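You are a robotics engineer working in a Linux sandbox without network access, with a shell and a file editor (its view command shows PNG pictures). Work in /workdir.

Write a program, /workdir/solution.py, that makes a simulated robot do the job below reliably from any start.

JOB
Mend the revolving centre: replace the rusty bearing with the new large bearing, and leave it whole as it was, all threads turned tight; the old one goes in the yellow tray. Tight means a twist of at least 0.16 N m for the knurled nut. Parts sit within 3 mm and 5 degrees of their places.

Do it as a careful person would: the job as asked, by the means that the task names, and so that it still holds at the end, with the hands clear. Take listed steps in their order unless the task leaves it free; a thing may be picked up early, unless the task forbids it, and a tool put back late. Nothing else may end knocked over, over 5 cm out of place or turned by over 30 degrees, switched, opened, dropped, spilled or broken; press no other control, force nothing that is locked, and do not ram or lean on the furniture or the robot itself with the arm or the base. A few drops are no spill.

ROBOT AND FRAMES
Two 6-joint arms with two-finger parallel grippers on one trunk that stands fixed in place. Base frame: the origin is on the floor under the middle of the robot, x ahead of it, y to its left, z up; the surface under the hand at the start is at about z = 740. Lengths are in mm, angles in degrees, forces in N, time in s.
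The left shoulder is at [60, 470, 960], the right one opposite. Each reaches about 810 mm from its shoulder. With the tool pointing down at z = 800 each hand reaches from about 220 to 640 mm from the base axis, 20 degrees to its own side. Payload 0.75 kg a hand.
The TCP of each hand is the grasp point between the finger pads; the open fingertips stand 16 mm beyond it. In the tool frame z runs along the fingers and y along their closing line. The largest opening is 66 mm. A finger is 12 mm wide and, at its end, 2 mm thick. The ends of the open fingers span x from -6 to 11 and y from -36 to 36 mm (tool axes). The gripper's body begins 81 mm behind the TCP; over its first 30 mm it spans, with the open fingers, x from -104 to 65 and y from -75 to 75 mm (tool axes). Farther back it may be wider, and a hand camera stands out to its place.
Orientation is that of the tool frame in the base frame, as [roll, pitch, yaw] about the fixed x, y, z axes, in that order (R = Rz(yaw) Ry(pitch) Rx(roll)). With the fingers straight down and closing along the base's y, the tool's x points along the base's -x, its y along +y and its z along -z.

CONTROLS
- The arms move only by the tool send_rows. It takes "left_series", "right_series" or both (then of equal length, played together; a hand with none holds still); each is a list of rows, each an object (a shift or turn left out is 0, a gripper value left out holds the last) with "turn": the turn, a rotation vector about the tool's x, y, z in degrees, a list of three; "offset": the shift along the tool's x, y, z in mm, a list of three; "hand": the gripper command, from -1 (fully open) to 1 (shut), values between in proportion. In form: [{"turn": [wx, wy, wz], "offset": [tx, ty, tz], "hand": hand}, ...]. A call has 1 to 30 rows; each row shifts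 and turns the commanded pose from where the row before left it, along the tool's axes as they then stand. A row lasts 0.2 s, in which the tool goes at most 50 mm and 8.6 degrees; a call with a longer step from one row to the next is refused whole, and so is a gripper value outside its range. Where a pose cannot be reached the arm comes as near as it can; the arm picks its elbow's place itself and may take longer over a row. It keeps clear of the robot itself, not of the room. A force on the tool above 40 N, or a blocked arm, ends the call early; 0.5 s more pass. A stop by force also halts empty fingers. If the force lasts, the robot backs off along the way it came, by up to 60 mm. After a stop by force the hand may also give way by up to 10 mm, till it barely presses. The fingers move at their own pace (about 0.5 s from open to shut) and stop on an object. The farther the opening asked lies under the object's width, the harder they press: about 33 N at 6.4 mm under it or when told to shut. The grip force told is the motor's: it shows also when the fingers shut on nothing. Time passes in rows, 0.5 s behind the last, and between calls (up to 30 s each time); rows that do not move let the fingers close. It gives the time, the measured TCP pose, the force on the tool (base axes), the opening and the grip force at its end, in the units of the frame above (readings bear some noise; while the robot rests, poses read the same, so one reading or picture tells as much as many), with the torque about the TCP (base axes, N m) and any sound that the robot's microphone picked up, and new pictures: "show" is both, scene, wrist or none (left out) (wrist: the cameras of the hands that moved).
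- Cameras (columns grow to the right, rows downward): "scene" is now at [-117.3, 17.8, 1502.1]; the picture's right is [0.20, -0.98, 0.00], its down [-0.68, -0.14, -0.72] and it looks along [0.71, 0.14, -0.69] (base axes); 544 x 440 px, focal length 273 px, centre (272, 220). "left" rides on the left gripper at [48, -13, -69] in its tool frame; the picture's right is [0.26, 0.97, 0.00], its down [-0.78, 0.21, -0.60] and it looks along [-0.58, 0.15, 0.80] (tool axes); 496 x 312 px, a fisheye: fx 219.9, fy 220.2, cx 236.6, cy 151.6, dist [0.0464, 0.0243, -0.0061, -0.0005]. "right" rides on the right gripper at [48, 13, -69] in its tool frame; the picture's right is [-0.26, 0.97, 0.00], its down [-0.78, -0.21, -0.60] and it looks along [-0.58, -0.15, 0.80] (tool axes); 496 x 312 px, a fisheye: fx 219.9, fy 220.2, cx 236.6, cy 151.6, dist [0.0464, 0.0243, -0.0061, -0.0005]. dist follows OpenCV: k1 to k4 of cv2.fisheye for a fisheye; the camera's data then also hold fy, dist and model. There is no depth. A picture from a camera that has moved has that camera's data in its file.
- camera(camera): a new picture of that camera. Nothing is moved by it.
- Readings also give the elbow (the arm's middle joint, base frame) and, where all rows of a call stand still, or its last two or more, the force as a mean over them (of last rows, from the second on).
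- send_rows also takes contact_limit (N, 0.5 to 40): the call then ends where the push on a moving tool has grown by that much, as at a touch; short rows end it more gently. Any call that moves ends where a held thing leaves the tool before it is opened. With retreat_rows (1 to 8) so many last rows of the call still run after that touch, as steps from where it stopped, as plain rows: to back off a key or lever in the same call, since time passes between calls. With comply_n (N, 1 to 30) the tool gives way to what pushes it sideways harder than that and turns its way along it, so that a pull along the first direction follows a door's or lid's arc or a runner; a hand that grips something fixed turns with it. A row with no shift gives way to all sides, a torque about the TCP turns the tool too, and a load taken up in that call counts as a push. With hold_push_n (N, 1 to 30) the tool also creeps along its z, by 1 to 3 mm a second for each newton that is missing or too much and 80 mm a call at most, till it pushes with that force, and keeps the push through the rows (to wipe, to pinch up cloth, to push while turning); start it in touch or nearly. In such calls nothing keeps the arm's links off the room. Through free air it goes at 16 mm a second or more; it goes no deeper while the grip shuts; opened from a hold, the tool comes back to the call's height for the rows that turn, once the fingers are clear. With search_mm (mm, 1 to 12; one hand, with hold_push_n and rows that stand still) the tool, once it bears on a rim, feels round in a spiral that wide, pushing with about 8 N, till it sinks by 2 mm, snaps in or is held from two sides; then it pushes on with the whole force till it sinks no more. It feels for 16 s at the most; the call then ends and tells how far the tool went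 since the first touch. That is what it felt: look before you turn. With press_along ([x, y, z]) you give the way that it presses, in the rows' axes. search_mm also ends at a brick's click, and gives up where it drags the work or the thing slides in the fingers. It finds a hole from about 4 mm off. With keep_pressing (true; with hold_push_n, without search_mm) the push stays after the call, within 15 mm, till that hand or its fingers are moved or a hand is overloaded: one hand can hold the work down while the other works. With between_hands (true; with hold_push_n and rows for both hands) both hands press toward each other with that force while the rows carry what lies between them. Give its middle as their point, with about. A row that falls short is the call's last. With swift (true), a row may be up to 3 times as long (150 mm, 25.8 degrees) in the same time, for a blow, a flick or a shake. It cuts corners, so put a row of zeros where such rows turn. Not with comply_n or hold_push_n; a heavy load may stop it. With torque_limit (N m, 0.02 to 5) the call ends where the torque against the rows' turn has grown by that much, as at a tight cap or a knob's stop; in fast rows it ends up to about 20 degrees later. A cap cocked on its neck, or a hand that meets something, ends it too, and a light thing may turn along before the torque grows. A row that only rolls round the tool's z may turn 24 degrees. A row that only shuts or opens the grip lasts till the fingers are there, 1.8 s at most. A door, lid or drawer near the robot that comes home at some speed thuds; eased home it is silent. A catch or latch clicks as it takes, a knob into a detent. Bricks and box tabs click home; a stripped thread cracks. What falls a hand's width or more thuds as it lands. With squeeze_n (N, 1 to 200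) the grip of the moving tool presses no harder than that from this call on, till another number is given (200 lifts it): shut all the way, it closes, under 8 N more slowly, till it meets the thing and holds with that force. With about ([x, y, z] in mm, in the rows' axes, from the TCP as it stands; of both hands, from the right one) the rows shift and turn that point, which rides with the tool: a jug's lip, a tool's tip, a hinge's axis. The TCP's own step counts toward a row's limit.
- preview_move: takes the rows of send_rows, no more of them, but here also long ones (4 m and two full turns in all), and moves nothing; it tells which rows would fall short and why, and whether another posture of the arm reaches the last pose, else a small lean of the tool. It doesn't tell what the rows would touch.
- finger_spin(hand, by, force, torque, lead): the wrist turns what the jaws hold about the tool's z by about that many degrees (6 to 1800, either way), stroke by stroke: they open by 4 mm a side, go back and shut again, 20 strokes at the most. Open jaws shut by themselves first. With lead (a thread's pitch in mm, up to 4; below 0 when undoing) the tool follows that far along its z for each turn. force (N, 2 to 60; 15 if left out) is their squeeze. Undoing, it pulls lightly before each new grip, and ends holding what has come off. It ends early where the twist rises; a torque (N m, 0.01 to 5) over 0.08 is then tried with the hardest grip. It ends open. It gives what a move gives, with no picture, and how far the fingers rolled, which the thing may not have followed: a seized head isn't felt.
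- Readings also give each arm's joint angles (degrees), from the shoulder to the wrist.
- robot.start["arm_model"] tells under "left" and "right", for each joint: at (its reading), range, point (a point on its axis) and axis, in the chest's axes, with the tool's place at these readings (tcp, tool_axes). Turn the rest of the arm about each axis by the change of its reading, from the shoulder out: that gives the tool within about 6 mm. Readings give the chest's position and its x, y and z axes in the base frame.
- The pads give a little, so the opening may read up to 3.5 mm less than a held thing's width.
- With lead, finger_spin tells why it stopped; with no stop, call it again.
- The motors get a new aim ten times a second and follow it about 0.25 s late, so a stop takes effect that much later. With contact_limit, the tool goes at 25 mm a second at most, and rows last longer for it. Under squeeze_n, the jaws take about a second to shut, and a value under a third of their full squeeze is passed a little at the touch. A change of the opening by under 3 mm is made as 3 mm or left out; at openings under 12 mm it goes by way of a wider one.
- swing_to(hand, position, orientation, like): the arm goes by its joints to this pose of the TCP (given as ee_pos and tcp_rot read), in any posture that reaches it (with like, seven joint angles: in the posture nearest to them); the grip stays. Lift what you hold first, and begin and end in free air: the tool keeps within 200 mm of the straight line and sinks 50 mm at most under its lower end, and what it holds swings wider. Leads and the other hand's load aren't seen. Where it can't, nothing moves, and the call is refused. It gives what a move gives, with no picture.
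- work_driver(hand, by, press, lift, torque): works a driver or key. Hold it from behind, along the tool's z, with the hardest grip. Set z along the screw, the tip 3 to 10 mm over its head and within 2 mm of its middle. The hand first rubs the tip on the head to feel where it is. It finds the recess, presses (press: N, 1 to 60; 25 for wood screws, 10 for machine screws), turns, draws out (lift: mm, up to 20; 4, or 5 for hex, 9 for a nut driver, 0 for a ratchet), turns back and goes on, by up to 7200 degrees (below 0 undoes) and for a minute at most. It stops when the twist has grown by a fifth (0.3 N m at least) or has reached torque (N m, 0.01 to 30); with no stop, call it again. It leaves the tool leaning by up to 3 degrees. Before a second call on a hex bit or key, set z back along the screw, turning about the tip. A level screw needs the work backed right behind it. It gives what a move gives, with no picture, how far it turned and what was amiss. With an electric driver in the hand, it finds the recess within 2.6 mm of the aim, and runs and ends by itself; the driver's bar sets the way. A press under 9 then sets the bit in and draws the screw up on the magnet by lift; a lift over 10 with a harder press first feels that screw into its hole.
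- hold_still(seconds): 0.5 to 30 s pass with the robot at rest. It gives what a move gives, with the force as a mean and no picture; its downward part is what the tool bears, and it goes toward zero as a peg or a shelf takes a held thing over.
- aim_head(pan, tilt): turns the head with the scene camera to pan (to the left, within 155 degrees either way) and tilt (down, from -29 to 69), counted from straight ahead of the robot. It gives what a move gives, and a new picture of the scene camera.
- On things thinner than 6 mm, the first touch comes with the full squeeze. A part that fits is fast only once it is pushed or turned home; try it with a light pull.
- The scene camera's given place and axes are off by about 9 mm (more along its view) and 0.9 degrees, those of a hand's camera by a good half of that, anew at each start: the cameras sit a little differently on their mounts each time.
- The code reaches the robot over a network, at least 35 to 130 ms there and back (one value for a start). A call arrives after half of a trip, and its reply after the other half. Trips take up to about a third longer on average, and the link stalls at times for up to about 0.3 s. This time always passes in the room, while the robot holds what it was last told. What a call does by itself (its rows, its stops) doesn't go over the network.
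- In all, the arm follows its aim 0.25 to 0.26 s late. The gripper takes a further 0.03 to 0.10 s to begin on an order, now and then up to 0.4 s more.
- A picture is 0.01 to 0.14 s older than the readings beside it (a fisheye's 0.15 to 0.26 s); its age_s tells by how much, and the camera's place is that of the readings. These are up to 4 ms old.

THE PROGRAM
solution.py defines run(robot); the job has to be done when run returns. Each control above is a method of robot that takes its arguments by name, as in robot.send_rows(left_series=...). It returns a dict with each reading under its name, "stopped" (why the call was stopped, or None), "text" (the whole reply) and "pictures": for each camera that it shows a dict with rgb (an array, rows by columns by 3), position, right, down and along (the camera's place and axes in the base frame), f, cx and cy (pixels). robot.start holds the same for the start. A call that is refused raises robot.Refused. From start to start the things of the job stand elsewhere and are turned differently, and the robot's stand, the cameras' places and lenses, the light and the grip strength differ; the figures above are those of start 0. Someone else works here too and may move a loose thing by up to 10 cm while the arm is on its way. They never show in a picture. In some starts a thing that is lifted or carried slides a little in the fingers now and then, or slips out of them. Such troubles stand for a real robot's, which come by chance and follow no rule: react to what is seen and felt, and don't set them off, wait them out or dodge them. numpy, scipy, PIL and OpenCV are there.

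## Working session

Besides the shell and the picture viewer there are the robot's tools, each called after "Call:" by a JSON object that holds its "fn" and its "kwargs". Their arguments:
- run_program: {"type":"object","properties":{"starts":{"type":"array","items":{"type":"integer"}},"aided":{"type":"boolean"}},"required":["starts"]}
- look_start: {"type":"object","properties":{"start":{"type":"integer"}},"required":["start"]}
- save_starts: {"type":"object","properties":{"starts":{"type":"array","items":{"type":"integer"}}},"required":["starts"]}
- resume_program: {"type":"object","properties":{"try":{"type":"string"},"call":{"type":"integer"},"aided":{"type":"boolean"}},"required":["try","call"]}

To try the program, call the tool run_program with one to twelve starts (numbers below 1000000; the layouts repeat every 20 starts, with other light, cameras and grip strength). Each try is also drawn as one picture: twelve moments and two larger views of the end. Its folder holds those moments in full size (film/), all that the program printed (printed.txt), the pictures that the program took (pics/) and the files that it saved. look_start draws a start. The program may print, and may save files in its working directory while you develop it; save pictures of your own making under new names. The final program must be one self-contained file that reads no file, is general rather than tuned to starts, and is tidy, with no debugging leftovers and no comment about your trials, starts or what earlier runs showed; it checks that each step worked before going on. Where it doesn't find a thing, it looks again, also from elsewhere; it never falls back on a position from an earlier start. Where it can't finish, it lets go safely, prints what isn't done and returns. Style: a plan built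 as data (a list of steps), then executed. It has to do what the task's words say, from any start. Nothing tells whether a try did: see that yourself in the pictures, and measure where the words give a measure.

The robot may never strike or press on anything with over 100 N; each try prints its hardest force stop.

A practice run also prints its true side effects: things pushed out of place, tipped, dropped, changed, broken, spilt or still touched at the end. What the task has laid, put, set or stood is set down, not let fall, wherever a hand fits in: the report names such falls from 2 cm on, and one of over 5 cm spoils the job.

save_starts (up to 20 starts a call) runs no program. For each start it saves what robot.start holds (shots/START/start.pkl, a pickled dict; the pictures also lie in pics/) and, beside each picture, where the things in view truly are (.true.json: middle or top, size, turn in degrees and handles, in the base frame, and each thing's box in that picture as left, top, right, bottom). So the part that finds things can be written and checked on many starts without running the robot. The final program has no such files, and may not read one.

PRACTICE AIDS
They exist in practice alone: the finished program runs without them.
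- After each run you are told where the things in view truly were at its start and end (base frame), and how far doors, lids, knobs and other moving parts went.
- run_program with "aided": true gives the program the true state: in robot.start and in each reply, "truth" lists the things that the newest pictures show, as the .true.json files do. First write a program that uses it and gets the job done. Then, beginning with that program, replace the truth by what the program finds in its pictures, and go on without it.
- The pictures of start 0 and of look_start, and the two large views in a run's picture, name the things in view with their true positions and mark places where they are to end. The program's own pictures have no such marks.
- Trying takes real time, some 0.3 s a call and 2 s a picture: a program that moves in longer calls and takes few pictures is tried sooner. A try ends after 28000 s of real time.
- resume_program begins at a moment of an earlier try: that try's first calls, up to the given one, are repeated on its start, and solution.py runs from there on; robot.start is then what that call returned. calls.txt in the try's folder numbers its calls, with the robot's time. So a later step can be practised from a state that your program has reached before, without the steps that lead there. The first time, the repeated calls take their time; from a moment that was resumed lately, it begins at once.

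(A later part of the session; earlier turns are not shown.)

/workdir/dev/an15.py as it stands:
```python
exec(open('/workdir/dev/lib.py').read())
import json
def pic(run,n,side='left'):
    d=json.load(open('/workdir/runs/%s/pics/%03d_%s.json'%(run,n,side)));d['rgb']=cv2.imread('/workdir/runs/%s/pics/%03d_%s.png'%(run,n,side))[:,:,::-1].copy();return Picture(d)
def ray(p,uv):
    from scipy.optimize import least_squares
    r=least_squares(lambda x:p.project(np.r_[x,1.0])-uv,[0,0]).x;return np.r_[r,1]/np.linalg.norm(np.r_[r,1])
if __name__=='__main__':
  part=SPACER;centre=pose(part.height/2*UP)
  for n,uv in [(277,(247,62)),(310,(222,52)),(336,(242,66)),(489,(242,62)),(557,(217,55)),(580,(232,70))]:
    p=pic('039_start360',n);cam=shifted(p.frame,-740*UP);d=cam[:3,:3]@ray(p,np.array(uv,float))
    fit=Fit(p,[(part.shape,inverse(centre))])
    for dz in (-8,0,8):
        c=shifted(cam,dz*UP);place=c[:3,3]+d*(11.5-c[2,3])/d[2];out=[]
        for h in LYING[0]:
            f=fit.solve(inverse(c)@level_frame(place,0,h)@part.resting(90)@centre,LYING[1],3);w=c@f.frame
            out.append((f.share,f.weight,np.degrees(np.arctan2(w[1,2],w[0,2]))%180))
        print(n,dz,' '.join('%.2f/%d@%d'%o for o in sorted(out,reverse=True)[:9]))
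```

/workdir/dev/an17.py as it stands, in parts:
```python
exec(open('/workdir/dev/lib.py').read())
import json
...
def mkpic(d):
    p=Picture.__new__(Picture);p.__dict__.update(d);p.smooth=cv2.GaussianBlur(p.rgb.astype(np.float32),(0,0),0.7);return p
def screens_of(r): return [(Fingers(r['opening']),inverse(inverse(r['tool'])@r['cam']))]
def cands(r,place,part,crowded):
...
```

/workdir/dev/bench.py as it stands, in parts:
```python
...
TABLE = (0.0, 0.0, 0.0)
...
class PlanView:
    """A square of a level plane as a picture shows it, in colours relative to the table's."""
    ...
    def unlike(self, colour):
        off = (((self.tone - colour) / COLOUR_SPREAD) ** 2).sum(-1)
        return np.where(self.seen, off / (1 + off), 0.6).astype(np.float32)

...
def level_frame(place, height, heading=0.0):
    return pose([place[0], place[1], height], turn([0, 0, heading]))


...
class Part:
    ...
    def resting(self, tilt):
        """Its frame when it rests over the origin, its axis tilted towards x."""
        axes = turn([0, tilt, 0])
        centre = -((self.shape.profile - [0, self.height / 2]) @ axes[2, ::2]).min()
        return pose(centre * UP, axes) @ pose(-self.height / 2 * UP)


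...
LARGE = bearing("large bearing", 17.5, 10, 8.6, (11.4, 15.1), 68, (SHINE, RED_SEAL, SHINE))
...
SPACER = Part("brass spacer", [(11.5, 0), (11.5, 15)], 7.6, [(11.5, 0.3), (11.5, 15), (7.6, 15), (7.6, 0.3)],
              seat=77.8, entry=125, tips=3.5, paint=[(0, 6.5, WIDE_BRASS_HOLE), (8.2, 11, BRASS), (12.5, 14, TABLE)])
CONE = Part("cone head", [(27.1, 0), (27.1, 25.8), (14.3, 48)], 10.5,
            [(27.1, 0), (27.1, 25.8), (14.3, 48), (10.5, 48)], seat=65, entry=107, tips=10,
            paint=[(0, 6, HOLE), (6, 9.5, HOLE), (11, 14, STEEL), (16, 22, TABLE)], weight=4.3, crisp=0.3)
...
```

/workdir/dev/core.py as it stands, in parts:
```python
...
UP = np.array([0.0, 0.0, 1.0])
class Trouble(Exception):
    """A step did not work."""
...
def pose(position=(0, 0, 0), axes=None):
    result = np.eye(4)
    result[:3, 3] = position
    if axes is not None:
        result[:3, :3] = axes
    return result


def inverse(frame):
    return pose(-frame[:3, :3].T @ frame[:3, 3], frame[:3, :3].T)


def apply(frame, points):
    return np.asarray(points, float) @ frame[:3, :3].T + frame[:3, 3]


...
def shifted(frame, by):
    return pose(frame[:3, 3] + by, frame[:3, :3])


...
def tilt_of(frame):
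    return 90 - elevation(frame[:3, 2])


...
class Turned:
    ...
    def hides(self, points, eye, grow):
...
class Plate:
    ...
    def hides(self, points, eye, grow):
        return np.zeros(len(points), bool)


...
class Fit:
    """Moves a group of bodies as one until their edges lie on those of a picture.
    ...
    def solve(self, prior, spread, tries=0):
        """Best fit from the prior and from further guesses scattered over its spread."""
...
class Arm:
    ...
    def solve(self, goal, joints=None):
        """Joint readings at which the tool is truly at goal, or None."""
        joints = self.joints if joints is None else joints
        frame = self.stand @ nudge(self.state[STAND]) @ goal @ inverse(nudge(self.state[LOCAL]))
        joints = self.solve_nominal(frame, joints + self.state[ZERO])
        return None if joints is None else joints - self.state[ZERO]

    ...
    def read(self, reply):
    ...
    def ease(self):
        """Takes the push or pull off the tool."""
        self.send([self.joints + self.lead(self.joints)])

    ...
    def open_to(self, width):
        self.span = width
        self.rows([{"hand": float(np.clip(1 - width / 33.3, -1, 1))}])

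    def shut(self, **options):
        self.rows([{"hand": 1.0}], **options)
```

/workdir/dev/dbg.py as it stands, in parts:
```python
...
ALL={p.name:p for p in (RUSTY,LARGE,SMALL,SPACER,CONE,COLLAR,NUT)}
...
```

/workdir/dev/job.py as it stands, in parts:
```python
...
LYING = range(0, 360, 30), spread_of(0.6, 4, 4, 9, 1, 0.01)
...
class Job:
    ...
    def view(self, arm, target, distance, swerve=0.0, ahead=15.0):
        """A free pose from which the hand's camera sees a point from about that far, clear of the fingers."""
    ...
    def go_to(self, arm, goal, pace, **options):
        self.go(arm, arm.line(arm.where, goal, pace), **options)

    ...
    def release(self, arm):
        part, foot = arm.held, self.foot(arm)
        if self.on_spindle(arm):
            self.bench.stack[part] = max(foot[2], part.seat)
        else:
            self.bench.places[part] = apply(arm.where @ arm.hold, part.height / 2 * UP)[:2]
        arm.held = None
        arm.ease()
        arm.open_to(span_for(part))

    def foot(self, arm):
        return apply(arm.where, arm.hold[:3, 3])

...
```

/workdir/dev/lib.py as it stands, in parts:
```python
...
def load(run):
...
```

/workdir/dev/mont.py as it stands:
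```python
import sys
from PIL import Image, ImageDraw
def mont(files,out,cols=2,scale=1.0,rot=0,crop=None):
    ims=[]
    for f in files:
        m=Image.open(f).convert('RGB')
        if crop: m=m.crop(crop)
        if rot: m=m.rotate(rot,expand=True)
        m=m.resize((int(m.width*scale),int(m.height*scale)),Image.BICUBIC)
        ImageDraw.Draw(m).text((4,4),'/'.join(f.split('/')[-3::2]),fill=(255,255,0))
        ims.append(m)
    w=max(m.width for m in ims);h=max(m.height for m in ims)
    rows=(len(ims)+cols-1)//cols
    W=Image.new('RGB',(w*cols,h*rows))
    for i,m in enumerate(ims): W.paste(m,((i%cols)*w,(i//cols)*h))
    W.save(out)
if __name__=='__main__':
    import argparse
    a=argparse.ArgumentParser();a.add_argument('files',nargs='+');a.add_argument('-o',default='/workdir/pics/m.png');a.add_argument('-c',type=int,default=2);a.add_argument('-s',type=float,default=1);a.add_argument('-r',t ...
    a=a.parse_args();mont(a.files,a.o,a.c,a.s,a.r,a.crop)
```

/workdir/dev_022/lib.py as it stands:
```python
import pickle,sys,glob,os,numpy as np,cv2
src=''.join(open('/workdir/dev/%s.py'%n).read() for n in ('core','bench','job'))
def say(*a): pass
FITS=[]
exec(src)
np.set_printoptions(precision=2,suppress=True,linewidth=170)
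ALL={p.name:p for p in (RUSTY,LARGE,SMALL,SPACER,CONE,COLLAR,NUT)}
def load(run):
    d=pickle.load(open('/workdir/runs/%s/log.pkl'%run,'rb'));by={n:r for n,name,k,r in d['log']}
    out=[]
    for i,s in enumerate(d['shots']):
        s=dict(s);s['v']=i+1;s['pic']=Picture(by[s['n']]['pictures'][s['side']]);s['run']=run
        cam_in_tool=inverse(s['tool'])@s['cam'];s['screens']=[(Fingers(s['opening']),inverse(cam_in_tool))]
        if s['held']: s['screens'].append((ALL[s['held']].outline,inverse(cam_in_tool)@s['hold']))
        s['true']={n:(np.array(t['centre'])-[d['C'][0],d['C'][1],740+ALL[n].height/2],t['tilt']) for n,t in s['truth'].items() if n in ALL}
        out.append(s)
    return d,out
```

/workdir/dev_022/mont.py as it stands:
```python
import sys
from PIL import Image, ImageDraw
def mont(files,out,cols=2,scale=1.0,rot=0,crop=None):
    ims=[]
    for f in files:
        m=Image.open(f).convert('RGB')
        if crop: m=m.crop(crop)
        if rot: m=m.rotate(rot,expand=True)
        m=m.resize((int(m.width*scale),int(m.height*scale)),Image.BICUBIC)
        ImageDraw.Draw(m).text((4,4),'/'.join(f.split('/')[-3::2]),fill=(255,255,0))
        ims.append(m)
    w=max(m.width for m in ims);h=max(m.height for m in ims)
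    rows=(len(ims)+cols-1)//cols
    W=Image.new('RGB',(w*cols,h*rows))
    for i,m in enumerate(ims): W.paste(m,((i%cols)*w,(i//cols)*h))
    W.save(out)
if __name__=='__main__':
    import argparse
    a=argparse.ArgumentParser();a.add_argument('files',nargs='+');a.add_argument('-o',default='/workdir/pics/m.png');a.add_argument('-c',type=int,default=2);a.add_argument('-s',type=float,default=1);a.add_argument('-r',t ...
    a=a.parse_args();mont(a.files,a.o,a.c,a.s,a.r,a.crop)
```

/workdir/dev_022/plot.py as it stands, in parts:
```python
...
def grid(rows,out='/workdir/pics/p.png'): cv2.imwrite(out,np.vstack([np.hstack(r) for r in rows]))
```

```bash
cd /workdir; P=runs/039_start362/pics; python3 dev/mont.py $(for n in 420 437 440 444 457 463 467 479 484 487 501 506; do echo $P/${n}_left.png; done) -c 4 -s 0.75 -o pics/m362.png; awk '$1>=405 && $1<=470 {printf "%s:%s:%s ", $1,$2,substr($4,1,4)}' runs/039_start362/calls.txt
```

```text
405:783.7:send 406:783.8:came 407:788.4:send 408:788.5:came 409:792.8:send 410:793.9:send 411:794.0:came 412:797.4:send 413:801.8:send 414:802.6:send 415:802.7:came 416:806.7:send 417:809.6:send 418:812.5:send 419:813.5:send 420:814.3:send 421:820.5:send 422:823.6:send 423:825.0:swin 424:829.7:send 425:831.1:send 426:831.2:came 427:836.3:send 428:836.4:came 429:843.0:send 430:844.0:send 431:844.1:came 432:848.1:send 433:849.7:send 434:849.8:came 435:852.9:send 436:854.3:send 437:854.4:came 438:864.9:send 439:866.2:send 440:866.3:came 441:870.8:send 442:872.1:send 443:872.2:came 444:876.0:send 445:882.1:send 446:883.0:send 447:883.1:came 448:885.1:send 449:886.5:send 450:893.5:send 451:895.3:send 452:895.5:came 453:900.5:send 454:900.6:came 455:905.2:send 456:906.1:send 457:906.2:came 458:909.7:send 459:910.5:send 460:910.6:came 461:916.9:send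 462:917.8:send 463:917.9:came 464:920.3:send 465:921.6:send 466:921.7:came 467:925.0:send 468:926.0:send 469:926.1:came 470:934.3:send 
```

View /workdir/pics/m362.png

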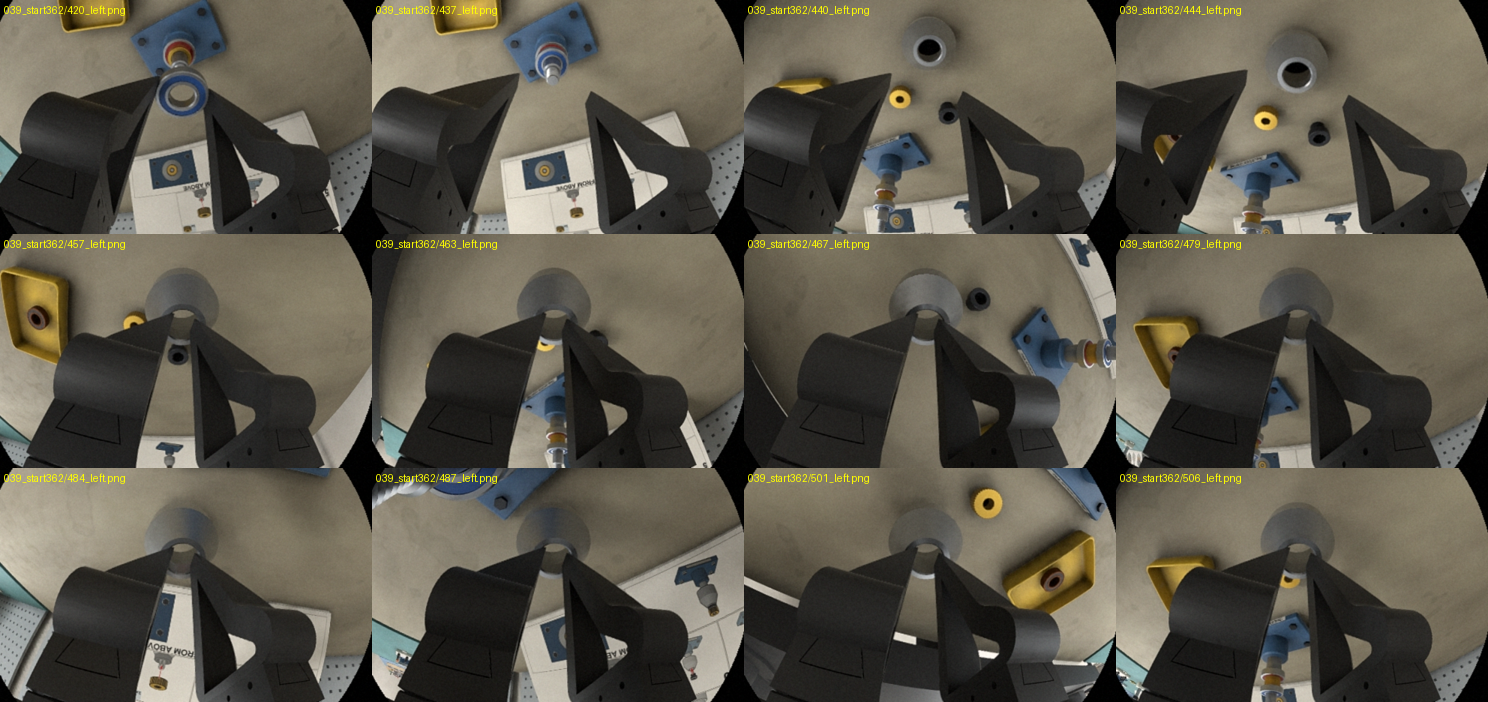

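```bash
cd /workdir; sed -i 's/>8)$/>8 and 1 or 0)/' dev/an17.py; export OMP_NUM_THREADS=1 OPENBLAS_NUM_THREADS=1; (nohup python3 dev/an17.py > /tmp/an17.out 2>&1 &) ; sed -n 587,612p dev/core.py; sed -n 660,777p dev/core.py
```

```text
    # readings

    def read(self, reply):
        side = self.side
        joints = np.array(reply[side + "_joint angles"])[JOINTS]
        axes = Rotation.from_euler("xyz", reply[side + "_tcp_rot"], degrees=True).as_matrix()
        frame, jacobian = self.nominal(joints, True)
        weight = np.array([8.0, 8, 8, 15, 15, 15])
        error, jacobian = gap(pose(reply[side + "_ee_pos"], axes), frame) * weight, jacobian * weight[:, None]
        self.joints = joints + np.linalg.solve(jacobian.T @ jacobian + 900 * np.eye(6), jacobian.T @ error)
        self.opening = reply[side + "_opening"]
        self.force = np.array(reply.get(side + "_mean force", reply[side + "_ft_force"]))
        self.moment = np.array(reply[side + "_moment"])
        self.reply = reply
        return reply

    def rows(self, series, **options):
        reply = self.robot.send_rows(**{self.side + "_series": series}, **options)
        if "out of reach" in reply["text"]:
            reply["stopped"] = "a row fell short"
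        return self.read(reply)

    def picture(self):
        self.rows([{}])
        return Picture(self.robot.camera(camera=self.side)["pictures"][self.side])


    # moving

    def lead(self, joints):
        """How far the aim lies from the joints when their friction is at ease."""
        if not self.held or not self.held.weight:
            return self.sag
        lever = np.degrees(self.nominal(joints, True)[1][2]) / 1000
        return self.sag + self.held.weight * lever / STIFFNESS

    def row(self, step):
        """The row for a step, rounded as the robot rounds it, so that the commanded pose stays known."""
        step = np.r_[step[:3].round(1), step[3:].round(2)]
        self.command = self.command @ nudge(step)
        return {"offset": step[:3].tolist(), "turn": step[3:].tolist()}

    def send(self, aims, **options):
        series, reach = [], 3 if options.get("swift") else 1
        for aim in aims:
            origin = self.command
            move = step_of(inverse(origin) @ self.nominal(aim))
            parts = int(max(np.linalg.norm(move[:3]) / 48, np.linalg.norm(move[3:]) / 8.4) / reach) + 1
            series += [self.row(step_of(inverse(self.command) @ origin @ nudge(move * part / parts)))
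                       for part in range(1, parts + 1)]
            self.aim = aim
        for first in range(0, len(series), 30):
            if self.rows(series[first:first + 30], **options)["stopped"]:
                self.forget_aim()
                return False
        return True

    def forget_aim(self):
        """After a stop the commanded pose is the measured one."""
        self.aim = self.joints + self.lead(self.joints)
        self.command = self.nominal(self.aim)
        self.aim_known = False
        say('    STOP', self.reply["stopped"], self.force.round(0))  #D

    def joints_at(self, poses):
        path = [self.joints]
        for goal in poses:
            path.append(self.solve(self.lean_in(goal), path[-1]))
            if path[-1] is None:
                raise Trouble("a pose is out of reach")
        return np.array(path[1:])

    def line(self, start, goal, pace):
        """Poses along a straight line."""
        move = gap(goal, start)
        return [pose(start[:3, 3] + share * move[:3], turn(share * move[3:]) @ start[:3, :3])
                for share in eased(move, pace)]

    def arc(self, start, goal, pace):
        """Poses along the way on which all joints turn evenly."""
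        first, last = self.posture(start), self.posture(goal)
        move = np.r_[gap(goal, start)[:3], np.abs(last - first).max(), 0, 0]
        return [self.actual(first + share * (last - first)) for share in eased(move, pace)]

    def follow(self, poses, shake=0.0, **options):
        """Goes through the poses, one a row, leading each joint by its sag and sliding friction."""
        path = self.joints_at(poses)
        heading = np.tanh(np.diff(np.vstack([self.joints, path]), axis=0) / 0.05)
        wave = np.cos(np.pi / 2 * np.arange(len(path)))[:, None]
        extra = shake * wave * SHAKE + (0.4 if shake else 0.7) * heading * BAND
        aims = [joints + self.lead(joints) + more for joints, more in zip(path, extra)]
        return self.send(aims + [aims[-1], path[-1] + self.lead(path[-1])], **options)

    def move(self, goal, pace=25.0, **options):
        return self.follow(self.line(self.where, goal, pace), **options)

    def settle(self, goal, within=0.8, upright=1.2):
        """Comes to rest at goal from a run-up in which every joint slides one way, against a known friction."""
        joints = self.joints_at([goal])[0]
        frame, jacobian = self.nominal(joints, True)
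        lever = jacobian[:3] + np.radians(np.cross(jacobian[3:].T, frame[:3, :3] @ self.pivot)).T
        run_up = np.r_[RUN_UP, np.linalg.solve(lever[:, 2:5], 6 * UP - lever[:, :2] @ RUN_UP), 0]
        friction = np.sign(run_up) * BAND
        for attempt in range(6):
            aim = joints + self.lead(joints)
            if not self.send([aim + share * run_up + friction for share in (0.2, 0.6, 1, 1)]
                             + [aim + share * run_up - friction for share in (0.9, 0.6, 0.3, 0)]):
                raise Trouble(f"the arm was stopped: {self.reply['stopped']}")
            self.sag = self.sag + np.clip(joints - self.joints, -0.7, 0.7) * (0.5 if attempt else 0.7)
            left = apply(goal, self.pivot) - apply(self.where, self.pivot)
            if np.hypot(*left[:2]) < within + 0.1 * attempt and abs(left[2]) < upright:
                break
        say('    settle', left, attempt + 1)  #D

    def ease(self):
        """Takes the push or pull off the tool."""
        self.send([self.joints + self.lead(self.joints)])

    def swing(self, goal):
        """Goes by the joints, after which the commanded pose is known exactly."""
        aim = self.posture(goal)
        aim = aim + self.lead(aim)
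        frame = self.nominal(aim)
        position, angles = frame[:3, 3].round(1), Rotation.from_matrix(frame[:3, :3]).as_euler("xyz", True).round(1)
        self.read(self.robot.swing_to(hand=self.side, position=position.tolist(), orientation=angles.tolist(),
                                      like=np.insert(aim, 2, 0).tolist()))
        self.command = pose(position, Rotation.from_euler("xyz", angles, True).as_matrix())
        self.aim, self.aim_known = aim, True

    def roll(self, angle, pace=24.0, **options):
        """Turns the last joint alone, clockwise as seen from behind the tool."""
        count = max(1, int(np.ceil(abs(angle) / pace)))
        reply = self.rows([self.row(np.array([0, 0, 0, 0, 0, angle / count])) for _ in range(count)], **options)
        self.aim = self.aim + [0, 0, 0, 0, 0, angle * self.roll_sign]
        if reply["stopped"]:
            self.forget_aim()
        return reply

    def open_to(self, width):
        self.span = width
        self.rows([{"hand": float(np.clip(1 - width / 33.3, -1, 1))}])

    def shut(self, **options):
        self.rows([{"hand": 1.0}], **options)
```

```bash
cd /workdir; for r in 022 028 030 033 035 040; do grep -h -B1 'GRIP\|MISS' runs/${r}_*/log.txt | grep -v '^--' | cut -c1-130; done | grep 'GRIP\|MISS' | awk '{$1=$1};1' | cut -c1-60 | tr '\n' ';'; sleep 200; cat /tmp/an17.out; ls -la dev/cands.pkl
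```

```text
GRIP flanged collar 0.0 [-53.8 125.2 23.8];MISS flanged collar 18.5 [-24. 148. 0.] t180;MISS flanged collar 18.0 [-26. 150. 0.] t180;MISS flanged collar 0.0 None;GRIP flanged collar 0.0 [ -1.8 -0.3 145.1];MISS knurled nut 0.0 [-129. 25. 0.] t0;GRIP knurled nut 0.0 [-122.1 58.4 83.8];GRIP flanged collar 0.0 [-67.6 151.9 83.9];GRIP flanged collar 0.0 [-55. 113.5 113.2];GRIP cone head 0.0 [-119.4 -25.3 98.7];GRIP knurled nut 0.0 [-97.2 5.4 135.2];GRIP small bearing 0.0 [ 33.6 127.3 106.5];GRIP cone head 0.0 [-32.4 85.2 133.2];GRIP rusty bearing 0.0 [-142.9 -145.2 21.2];GRIP flanged collar 0.0 [ 0.3 -1.7 134.7];GRIP flanged collar 0.0 [ -1.1 -0.5 132.2];GRIP rusty bearing 0.0 [ 6.4 -76.3 167.2];GRIP cone head 0.0 [ 21.7 134.3 120. ];GRIP rusty bearing 0.0 [ -53.1 -121.2 163.5];GRIP rusty bearing 9.2 [ -0. -0.1 122.8];GRIP cone head 0.0 [-150. 22.1 84.4];GRIP knurled nut 0.0 [-103.7 90.9 146.7];GRIP rusty bearing 0.0 [-140.9 -106.3 19.6];GRIP small bearing 0.0 [ 4.2 152.5 119.3];GRIP cone head 0.0 [-137.1 -12.5 63.3];GRIP small bearing 0.0 [ 21. 48. 162.6];GRIP small bearing 0.0 [ -2.1 0.7 149.9];GRIP small bearing 0.0 [ -65.3 -198.9 157.4];GRIP flanged collar 0.0 [ -35. -138.4 55.3];GRIP flanged collar 0.0 [ -28.6 -132.6 76.3];GRIP large bearing 0.0 [-91.5 181.5 23.3];GRIP flanged collar 0.0 [-31.9 111.4 81.4];ls: cannot access 'dev/cands.pkl': No such file or directory
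```

```bash
cd /workdir; cat dev/ed.py; python3 - <<'E'
import sys;sys.path.insert(0,'/workdir/dev')
s=open('/workdir/dev/job.py').read()
old='''    def foot(self, arm):
'''
new='''    def open_clear(self, arm):
        """Opens an empty hand. Shut fingers may have dipped into a bore, so they are drawn up first."""
        arm.ease()
        for _ in range(3):
            if arm.opening < 4:
                self.go_to(arm, shifted(arm.where, 25 * UP), 6)
            arm.open_to(arm.span)
            if arm.opening > 25:
                return
            arm.shut()
        raise Trouble("the fingers do not open")

    def foot(self, arm):
'''
assert s.count(old)==1;s=s.replace(old,new)
old='''        arm.ease()
        arm.open_to(arm.span)
        part, self.lost'''
new='''        self.open_clear(arm)
        part, self.lost'''
assert s.count(old)==1;s=s.replace(old,new)
open('/workdir/dev/job.py','w').write(s)
E
grep -n 'span' dev/core.py | head; for i in $(seq 50); do [ -f dev/cands.pkl ] && break; sleep 10; done; cat /tmp/an17.out; ls -la dev/cands.pkl
```

```text
def edit(f,*pairs):
    s=open(f).read()
    for a,b in pairs:
        assert s.count(a)==1,(s.count(a),a)
        s=s.replace(a,b)
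    open(f,'w').write(s)
def between(f,a,b,new):
    s=open(f).read();assert s.count(a)==1,(s.count(a),a)
    i=s.index(a);j=s.index(b,i+1);open(f,'w').write(s[:i]+new+s[j:])
456:        self.held, self.hold, self.lean, self.span = None, None, 0, 66.0
773:        self.span = width
-rw-r--r-- 1 agent agent 1889723 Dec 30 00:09 dev/cands.pkl
```

```bash
cd /workdir; cat > dev/an18.py <<'E'
import sys;sys.path.insert(0,'/workdir/dev')
from an17 import *
SHADE=(0,0,-0.45)
def fill(view,part,frame,eye,var=0):
    back=inverse(frame);pts=apply(back,np.c_[view.grid[view.seen],np.zeros(view.seen.sum())]);e=apply(back,eye)
    inside,rim,near=(part.outline.hides(pts,e,g) for g in (-1,1,5))
    own=np.min([view.unlike(c) for _,_,c in part.top],0)[view.seen]
    bare=np.minimum(view.unlike(TABLE),view.unlike(SHADE))[view.seen]
    p=bare/(bare+own+1e-6)
    a=p[inside].mean() if inside.any() else 0;b=p[near&~rim].mean() if (near&~rim).any() else 1
    return a,b
def top(C,k=8):
    C=sorted([c for c in C if c[1]>20],key=lambda c:-c[0]);out=[]
    for c in C:
        if all(abs(c[2][:3,2]@o[2][:3,2])<0.97 or np.linalg.norm(c[2][:3,3]-o[2][:3,3])>3 for o in out): out.append(c)
    return out[:k]
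def score(r,part,place,C):
    p=mkpic(r['pic']);view=PlanView(p,r['cam'],place,90,0,2.0,screens_of(r))
    return [(c[0],*fill(view,part,c[2],r['cam'][:3,3]),c[2]) for c in top(C)]
def both(x):
    r,a,b=x
    return score(r,ALL[r['part']],r['c'][:2],a),(b and (b[0],score(r,ALL[b[0]],b[1],b[2])))
if __name__=='__main__':
    R=pickle.load(open('/workdir/dev/fallen.pkl','rb'));A,B=pickle.load(open('/workdir/dev/cands.pkl','rb'))
    with Pool(2) as P: S=P.map(both,list(zip(R,A,B)))
    pickle.dump(S,open('/workdir/dev/scored.pkl','wb'))
    import collections
    G=collections.defaultdict(list);N=collections.defaultdict(list)
    for r,(a,b) in zip(R,S):
        part=ALL[r['part']]
        def ok(f):
            t=tilt_of(f);dt=abs(t-r['t']) if not part.reversible else min(abs(t-r['t']),abs(180-t-r['t']))
            return dt<12 and np.linalg.norm((apply(f,part.height/2*UP)-r['c'])[:2])<7
        if a:
            G[r['part']].append([a[0][0],a[0][1]-a[0][2],ok(a[0][3])]+[ok(max(a,key=lambda c:c[0]+w*(c[1]-c[2]))[3]) for w in (0.3,0.6,1)])
        if b and b[1]: N[b[0]].append(max(b[1],key=lambda c:c[0]+0.6*(c[1]-c[2]))[:3])
    for k,g in G.items():
        g=np.array(g,float);good=g[g[:,2]>0];print(k,len(g),'ok',g[:,2:].sum(0),'share',np.percentile(good[:,0],[0,10,50]),'fill',np.percentile(good[:,1],[0,10,50]))
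    for k,n in N.items():
        n=np.array(n);f=n[:,1]-n[:,2];hi=n[:,0]>ALL[k].crisp+0.03;print('neg',k,len(n),'share',np.percentile(n[:,0],[50,90,100]),'passing:',' '.join('%.2f/%.2f'%x for x in zip(n[hi,0],f[hi])))
E
export OMP_NUM_THREADS=1 OPENBLAS_NUM_THREADS=1; time python3 dev/an18.py
```

```text
flanged collar 78 ok [78. 78. 78. 78.] share [0.49 0.56 0.65] fill [0.44 0.56 0.65]Traceback (most recent call last):
  File "/workdir/dev/an18.py", line 38, in <module>
    g=np.array(g,float);good=g[g[:,2]>0];print(k,len(g),'ok',g[:,2:].sum(0),'share',np.percentile(good[:,0],[0,10,50]),'fill',np.percentile(good[:,1],[0,10,50]))
                                                                                    ~~~~~~~~~~~~~^^^^^^^^^^^^^^^^^^^^^
    return _quantile_unchecked(
        a, q, axis, out, overwrite_input, method, keepdims, weights)
    return _ureduce(a,
                    func=_quantile_ureduce_func,
    ...<5 lines>...
                    overwrite_input=overwrite_input,
                    method=method)
    r = func(a, **kwargs)
    result = _quantile(arr,
                       quantiles=q,
    ...<2 lines>...
                       out=out,
                       weights=wgt)
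    slices_having_nans = np.isnan(arr[-1, ...])
                                  ~~~^^^^^^^^^
IndexError: index -1 is out of bounds for axis 0 with size 0

real	0m12.277s
user	0m23.462s
sys	0m0.261s
```

```bash
cd /workdir; sed -i "s/good=g\[g\[:,2\]>0\];/good=g[g[:,2]>0] if g[:,2].any() else g;/" dev/an18.py; export OMP_NUM_THREADS=1 OPENBLAS_NUM_THREADS=1; python3 dev/an18.py
```

```text
flanged collar 78 ok [78. 78. 78. 78.] share [0.49 0.56 0.65] fill [0.44 0.56 0.65]
large bearing 3 ok [0. 0. 0. 0.] share [0.73 0.73 0.75] fill [0.43 0.43 0.44]
knurled nut 33 ok [33. 33. 33. 33.] share [0.6  0.67 0.81] fill [0.46 0.5  0.69]
cone head 42 ok [30. 34. 34. 33.] share [0.42 0.45 0.52] fill [0.4  0.43 0.53]
rusty bearing 10 ok [10. 10. 10. 10.] share [0.78 0.79 0.81] fill [0.28 0.3  0.62]
brass spacer 12 ok [12. 12. 12. 12.] share [0.56 0.61 0.82] fill [0.33 0.35 0.41]
small bearing 25 ok [25. 25. 25. 25.] share [0.45 0.47 0.6 ] fill [0.27 0.44 0.55]
neg brass spacer 38 share [0.56 0.71 0.78] passing: 0.59/0.36 0.65/-0.12 0.75/0.27 0.63/0.34 0.52/0.23 0.57/0.54 0.66/0.13 0.54/0.18 0.58/0.21 0.51/-0.10 0.59/0.27 0.68/0.16 0.72/0.09 0.53/0.25 0.52/0.25 0.53/0.07 0.67/0.12 0.53/0.20 0.57/0.46 0.74/0.12 0.51/0.17 0.58/-0.06 0.70/-0.01 0.54/0.26 0.78/0.18 0.48/0.11 0.67/-0.00 0.71/0.09 0.63/-0.06 0.53/0.00 0.54/0.66
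neg flanged collar 23 share [0.49 0.62 0.82] passing: 0.49/0.17 0.53/0.36 0.60/0.40 0.54/0.08 0.63/0.33 0.52/0.44 0.50/0.24 0.53/0.41 0.67/0.28 0.82/0.39 0.59/0.03 0.51/0.41
neg knurled nut 16 share [0.58 0.7  0.72] passing: 0.62/0.28 0.66/0.25 0.59/0.32 0.63/0.23 0.70/-0.00 0.69/0.17 0.72/0.21 0.50/0.32 0.70/0.05 0.49/0.30 0.57/0.14
neg cone head 35 share [0.32 0.48 0.73] passing: 0.43/0.20 0.64/0.37 0.33/0.15 0.39/-0.05 0.39/0.16 0.42/-0.18 0.41/0.15 0.33/-0.01 0.51/0.27 0.43/-0.15 0.40/-0.06 0.35/0.02 0.45/-0.10 0.38/0.01 0.35/-0.09 0.73/0.19 0.49/-0.22
neg large bearing 44 share [0.43 0.82 0.91] passing: 0.54/0.19 0.72/0.12 0.77/-0.05 0.77/0.17 0.69/0.05 0.52/0.08 0.81/-0.04 0.60/-0.12 0.85/0.04 0.52/0.37 0.73/0.02 0.84/-0.16 0.85/0.10 0.83/0.07 0.70/0.25 0.91/0.22 0.66/0.12
neg rusty bearing 17 share [0.4  0.75 0.82] passing: 0.80/0.20 0.56/0.07 0.72/0.15 0.54/0.40 0.82/0.11 0.49/0.13
neg small bearing 18 share [0.43 0.74 0.85] passing: 0.73/-0.03 0.85/0.19 0.76/0.24 0.48/0.11 0.52/0.10
```

```bash
cd /workdir; cat > /tmp/t.py <<'E'
import sys;sys.path.insert(0,'/workdir/dev')
from an18 import *
import collections
R=pickle.load(open('/workdir/dev/fallen.pkl','rb'));S=pickle.load(open('/workdir/dev/scored.pkl','rb'))
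G=collections.defaultdict(list);N=collections.defaultdict(list)
key=lambda c:c[0]+0.5*(c[1]-c[2])
for r,(a,b) in zip(R,S):
    c=max(a,key=key);G[r['part']].append(c[:3]);part=ALL[r['part']]
    t=tilt_of(c[3]);off=(apply(c[3],part.height/2*UP)-r['c'])
    if part is LARGE or (part is CONE and (abs(t-r['t'])>12 or np.linalg.norm(off[:2])>7)): print(r['run'],r['v'],r['part'],r['t'],'%.0f'%t,off.round(0),np.array(c[:3]))
    if b and b[1]: N[b[0]].append(max(b[1],key=key)[:3])
for k in G:
    g=np.array(G[k]);n=np.array(N[k]);n=n[n[:,0]>ALL[k].crisp+0.03]
    print(k,'in',np.percentile(g[:,1],[0,10,50]),'out',np.percentile(g[:,2],[50,90,100]),'| neg in',np.sort(n[:,1])[::-1][:8],'n',len(n), 'pass',[(int(((n[:,1]>a)&(n[:,1]-n[:,2]>d)).sum()),int(((g[:,1]<=a)|(g[:,1]-g[:,2]<=d)).sum())) for a,d in ((0,.2),(0,.25),(.55,.2),(.6,.2))])
from an15 import pic,ray
part=SPACER;centre=pose(part.height/2*UP)
for n,uv in [(277,(247,62)),(310,(222,52)),(336,(242,66)),(489,(242,62)),(557,(217,55)),(580,(232,70))]:
    p=pic('039_start360',n);cam=shifted(p.frame,-740*UP);d=cam[:3,:3]@ray(p,np.array(uv,float));fit=Fit(p,[(part.shape,inverse(centre))])
    for dz in (0,4,8):
        c=shifted(cam,dz*UP);place=c[:3,3]+d*(11.5-c[2,3])/d[2];C=[]
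        for h in LYING[0]:
            f=fit.solve(inverse(c)@level_frame(place,0,h)@part.resting(90)@centre,LYING[1],3);C.append((f.share,f.weight,c@f.frame@inverse(centre)))
        view=PlanView(p,c,place,90,0,2.0)
        print(n,dz,' '.join('%.2f/%.2f-%.2f@%d'%(x[0],*fill(view,part,x[2],c[:3,3]),np.degrees(np.arctan2(x[2][1,2],x[2][0,2]))%180) for x in top(C,4)))
E
python3 /tmp/t.py
```

```text
023_start81 36 large bearing 180 0 [-8. -2. -0.] [0.79 0.57 0.13]
023_start81 37 large bearing 180 0 [-7. -1. -0.] [0.75 0.58 0.13]
023_start81 38 large bearing 180 0 [-8. -1.  0.] [0.73 0.54 0.11]
026_start109 59 cone head 90 120 [ 3.  2. -4.] [0.31 0.57 0.1 ]
026_start109 63 cone head 90 87 [7. 5. 0.] [0.45 0.57 0.17]
027_start112 57 cone head 90 88 [ 7.  8. -0.] [0.48 0.56 0.15]
028_start128 101 cone head 120 91 [-7.  1.  3.] [0.38 0.47 0.11]
028_start128 103 cone head 120 91 [-6.  2.  3.] [0.34 0.43 0.08]
028_start128 106 cone head 120 90 [-7.  2.  3.] [0.35 0.46 0.07]
028_start128 107 cone head 120 91 [-7.  2.  3.] [0.33 0.45 0.1 ]
028_start128 141 cone head 120 89 [-7.  2.  3.] [0.34 0.49 0.11]
flanged collar in [0.6  0.64 0.73] out [0.08 0.1  0.18] | neg in [0.5  0.5  0.49 0.49 0.48 0.47 0.47 0.41] n 12 pass [(9, 0), (8, 0), (0, 0), (0, 1)]
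large bearing in [0.54 0.55 0.57] out [0.13 0.13 0.13] | neg in [0.61 0.57 0.54 0.5  0.5  0.5  0.49 0.48] n 17 pass [(3, 0), (2, 0), (1, 1), (1, 3)]
knurled nut in [0.6  0.69 0.75] out [0.06 0.12 0.24] | neg in [0.39 0.38 0.38 0.37 0.37 0.37 0.36 0.35] n 11 pass [(7, 0), (5, 0), (0, 0), (0, 0)]
cone head in [0.43 0.47 0.59] out [0.09 0.14 0.2 ] | neg in [0.54 0.51 0.49 0.46 0.45 0.3  0.26 0.21] n 17 pass [(2, 0), (2, 0), (0, 13), (0, 24)]
rusty bearing in [0.66 0.71 0.76] out [0.12 0.42 0.44] | neg in [0.5  0.5  0.5  0.48 0.35 0.27] n 6 pass [(1, 0), (1, 0), (0, 0), (0, 0)]
brass spacer in [0.56 0.59 0.61] out [0.17 0.24 0.26] | neg in [0.8  0.64 0.51 0.46 0.46 0.45 0.43 0.41] n 31 pass [(12, 0), (9, 0), (2, 0), (2, 5)]
small bearing in [0.49 0.56 0.64] out [0.09 0.1  0.3 ] | neg in [0.6  0.55 0.43 0.39 0.26] n 5 pass [(1, 0), (0, 0), (1, 2), (0, 7)]
277 0 0.39/0.78-0.05@103 0.38/0.77-0.05@101 0.35/0.62-0.12@21 0.35/0.60-0.14@12
277 4 0.49/0.78-0.06@101 0.46/0.79-0.05@101 0.39/0.64-0.14@14 0.39/0.64-0.15@16
277 8 0.59/0.80-0.06@102 0.57/0.79-0.06@103 0.40/0.66-0.15@12 0.40/0.66-0.16@11
310 0 0.47/0.71-0.03@128 0.46/0.58-0.12@37 0.46/0.71-0.03@127 0.45/0.29-0.18@37
310 4 0.62/0.71-0.03@128 0.62/0.71-0.03@128 0.49/0.28-0.18@36 0.48/0.59-0.14@37
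310 8 0.70/0.71-0.03@127 0.69/0.71-0.03@127 0.54/0.63-0.14@36 0.52/0.61-0.17@37
336 0 0.53/0.61-0.13@52 0.51/0.60-0.14@52 0.46/0.72-0.03@139 0.46/0.73-0.03@139
336 4 0.59/0.73-0.03@141 0.59/0.73-0.03@141 0.58/0.64-0.15@53 0.55/0.64-0.15@53
336 8 0.70/0.74-0.03@140 0.70/0.74-0.03@140 0.60/0.65-0.17@52 0.58/0.65-0.18@52
489 0 0.57/0.61-0.14@51 0.54/0.62-0.14@52 0.44/0.73-0.03@142 0.43/0.73-0.03@141
489 4 0.58/0.62-0.15@52 0.57/0.73-0.03@142 0.57/0.74-0.03@142 0.55/0.63-0.16@52
489 8 0.69/0.75-0.03@140 0.69/0.74-0.03@140 0.60/0.64-0.18@51 0.59/0.64-0.18@52
557 0 0.50/0.70-0.03@127 0.50/0.70-0.03@127 0.46/0.26-0.18@36 0.45/0.58-0.13@35
557 4 0.66/0.71-0.03@128 0.66/0.71-0.03@128 0.49/0.28-0.18@36 0.48/0.63-0.10@130
557 8 0.73/0.72-0.03@126 0.73/0.71-0.03@126 0.50/0.65-0.11@130 0.50/0.61-0.17@36
580 0 0.51/0.62-0.12@36 0.48/0.27-0.18@37 0.46/0.27-0.18@37 0.44/0.71-0.03@127
580 4 0.56/0.72-0.03@128 0.55/0.72-0.03@128 0.52/0.64-0.15@37 0.50/0.29-0.19@37
580 8 0.66/0.72-0.03@127 0.66/0.72-0.03@127 0.54/0.65-0.18@37 0.51/0.30-0.19@37
```

```bash
cd /workdir; sed -i 's|    p=bare/(bare+own+1e-6)|    p=np.clip(4*(bare-own),0,1) if VAR==2 else (own<bare-0.05)*1.0 if VAR==1 else bare/(bare+own+1e-6)|; s|^SHADE=|VAR=int(os.environ.get("VAR",0));SHADE=|' dev/an18.py; export OMP_NUM_THREADS=1 OPENBLAS_NUM_THREADS=1; for v in 1 2; do echo VAR $v; VAR=$v python3 dev/an18.py | sed 's/passing:.*//' | grep -v '^neg'; python3 - <<'E'
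import pickle,numpy as np,collections
S=pickle.load(open('/workdir/dev/scored.pkl','rb'));N=collections.defaultdict(list)
for a,b in S:
    if b and b[1]:
        c=max(b[1],key=lambda c:c[0]+0.6*(c[1]-c[2]))
        if c[0]>(0.33 if 'cone' in b[0] else 0.48): N[b[0]].append(round(float(c[1]-c[2]),2))
for k,n in N.items(): print('  neg',k,len(n),sorted(n)[::-1][:6])
E
done
```

```text
VAR 1
flanged collar 78 ok [78. 78. 78. 78.] share [0.49 0.56 0.65] fill [0.69 0.86 0.97]
large bearing 3 ok [0. 0. 0. 0.] share [0.73 0.73 0.75] fill [0.6  0.61 0.65]
knurled nut 33 ok [33. 33. 33. 33.] share [0.6  0.67 0.81] fill [0.86 0.89 0.96]
cone head 42 ok [30. 33. 32. 32.] share [0.42 0.45 0.52] fill [0.29 0.39 0.69]
rusty bearing 10 ok [10. 10. 10. 10.] share [0.78 0.79 0.81] fill [0.78 0.85 0.95]
brass spacer 12 ok [12. 12. 12. 12.] share [0.56 0.61 0.82] fill [0.54 0.63 0.68]
small bearing 25 ok [25. 25. 25. 25.] share [0.45 0.47 0.6 ] fill [0.47 0.59 0.72]
  neg brass spacer 31 [0.83, 0.8, 0.52, 0.0, 0.0, 0.0]
  neg cone head 15 [0.67, 0.51, 0.4, 0.29, 0.07, -0.0]
  neg knurled nut 11 [0.0, 0.0, 0.0, 0.0, 0.0, 0.0]
  neg flanged collar 11 [0.47, 0.39, 0.21, 0.09, 0.02, 0.01]
  neg small bearing 6 [0.54, 0.21, 0.0, 0.0, 0.0, -0.23]
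  neg rusty bearing 6 [0.41, 0.39, 0.2, 0.05, 0.0, 0.0]
  neg large bearing 18 [0.85, 0.82, 0.35, 0.33, 0.12, 0.04]
VAR 2
flanged collar 78 ok [78. 78. 78. 78.] share [0.49 0.56 0.65] fill [0.6  0.74 0.94]
large bearing 3 ok [0. 0. 0. 0.] share [0.73 0.73 0.75] fill [0.48 0.49 0.53]
knurled nut 33 ok [33. 33. 33. 33.] share [0.6  0.67 0.81] fill [0.75 0.85 0.92]
cone head 42 ok [30. 33. 33. 32.] share [0.42 0.45 0.52] fill [0.24 0.32 0.55]
rusty bearing 10 ok [10. 10. 10. 10.] share [0.78 0.79 0.81] fill [0.65 0.77 0.85]
brass spacer 12 ok [12. 12. 12. 12.] share [0.56 0.61 0.82] fill [0.46 0.48 0.54]
small bearing 25 ok [25. 25. 25. 25.] share [0.45 0.47 0.6 ] fill [0.36 0.47 0.62]
  neg brass spacer 31 [0.81, 0.78, 0.37, 0.0, 0.0, 0.0]
  neg cone head 17 [0.3, 0.17, 0.15, 0.14, 0.05, 0.03]
  neg knurled nut 11 [0.0, 0.0, 0.0, 0.0, 0.0, 0.0]
  neg flanged collar 12 [0.32, 0.2, 0.19, 0.11, 0.03, 0.02]
  neg small bearing 5 [0.51, 0.18, 0.0, 0.0, -0.23]
  neg rusty bearing 6 [0.26, 0.18, 0.11, 0.03, 0.0, 0.0]
  neg large bearing 18 [0.62, 0.31, 0.22, 0.22, 0.08, 0.07]
```

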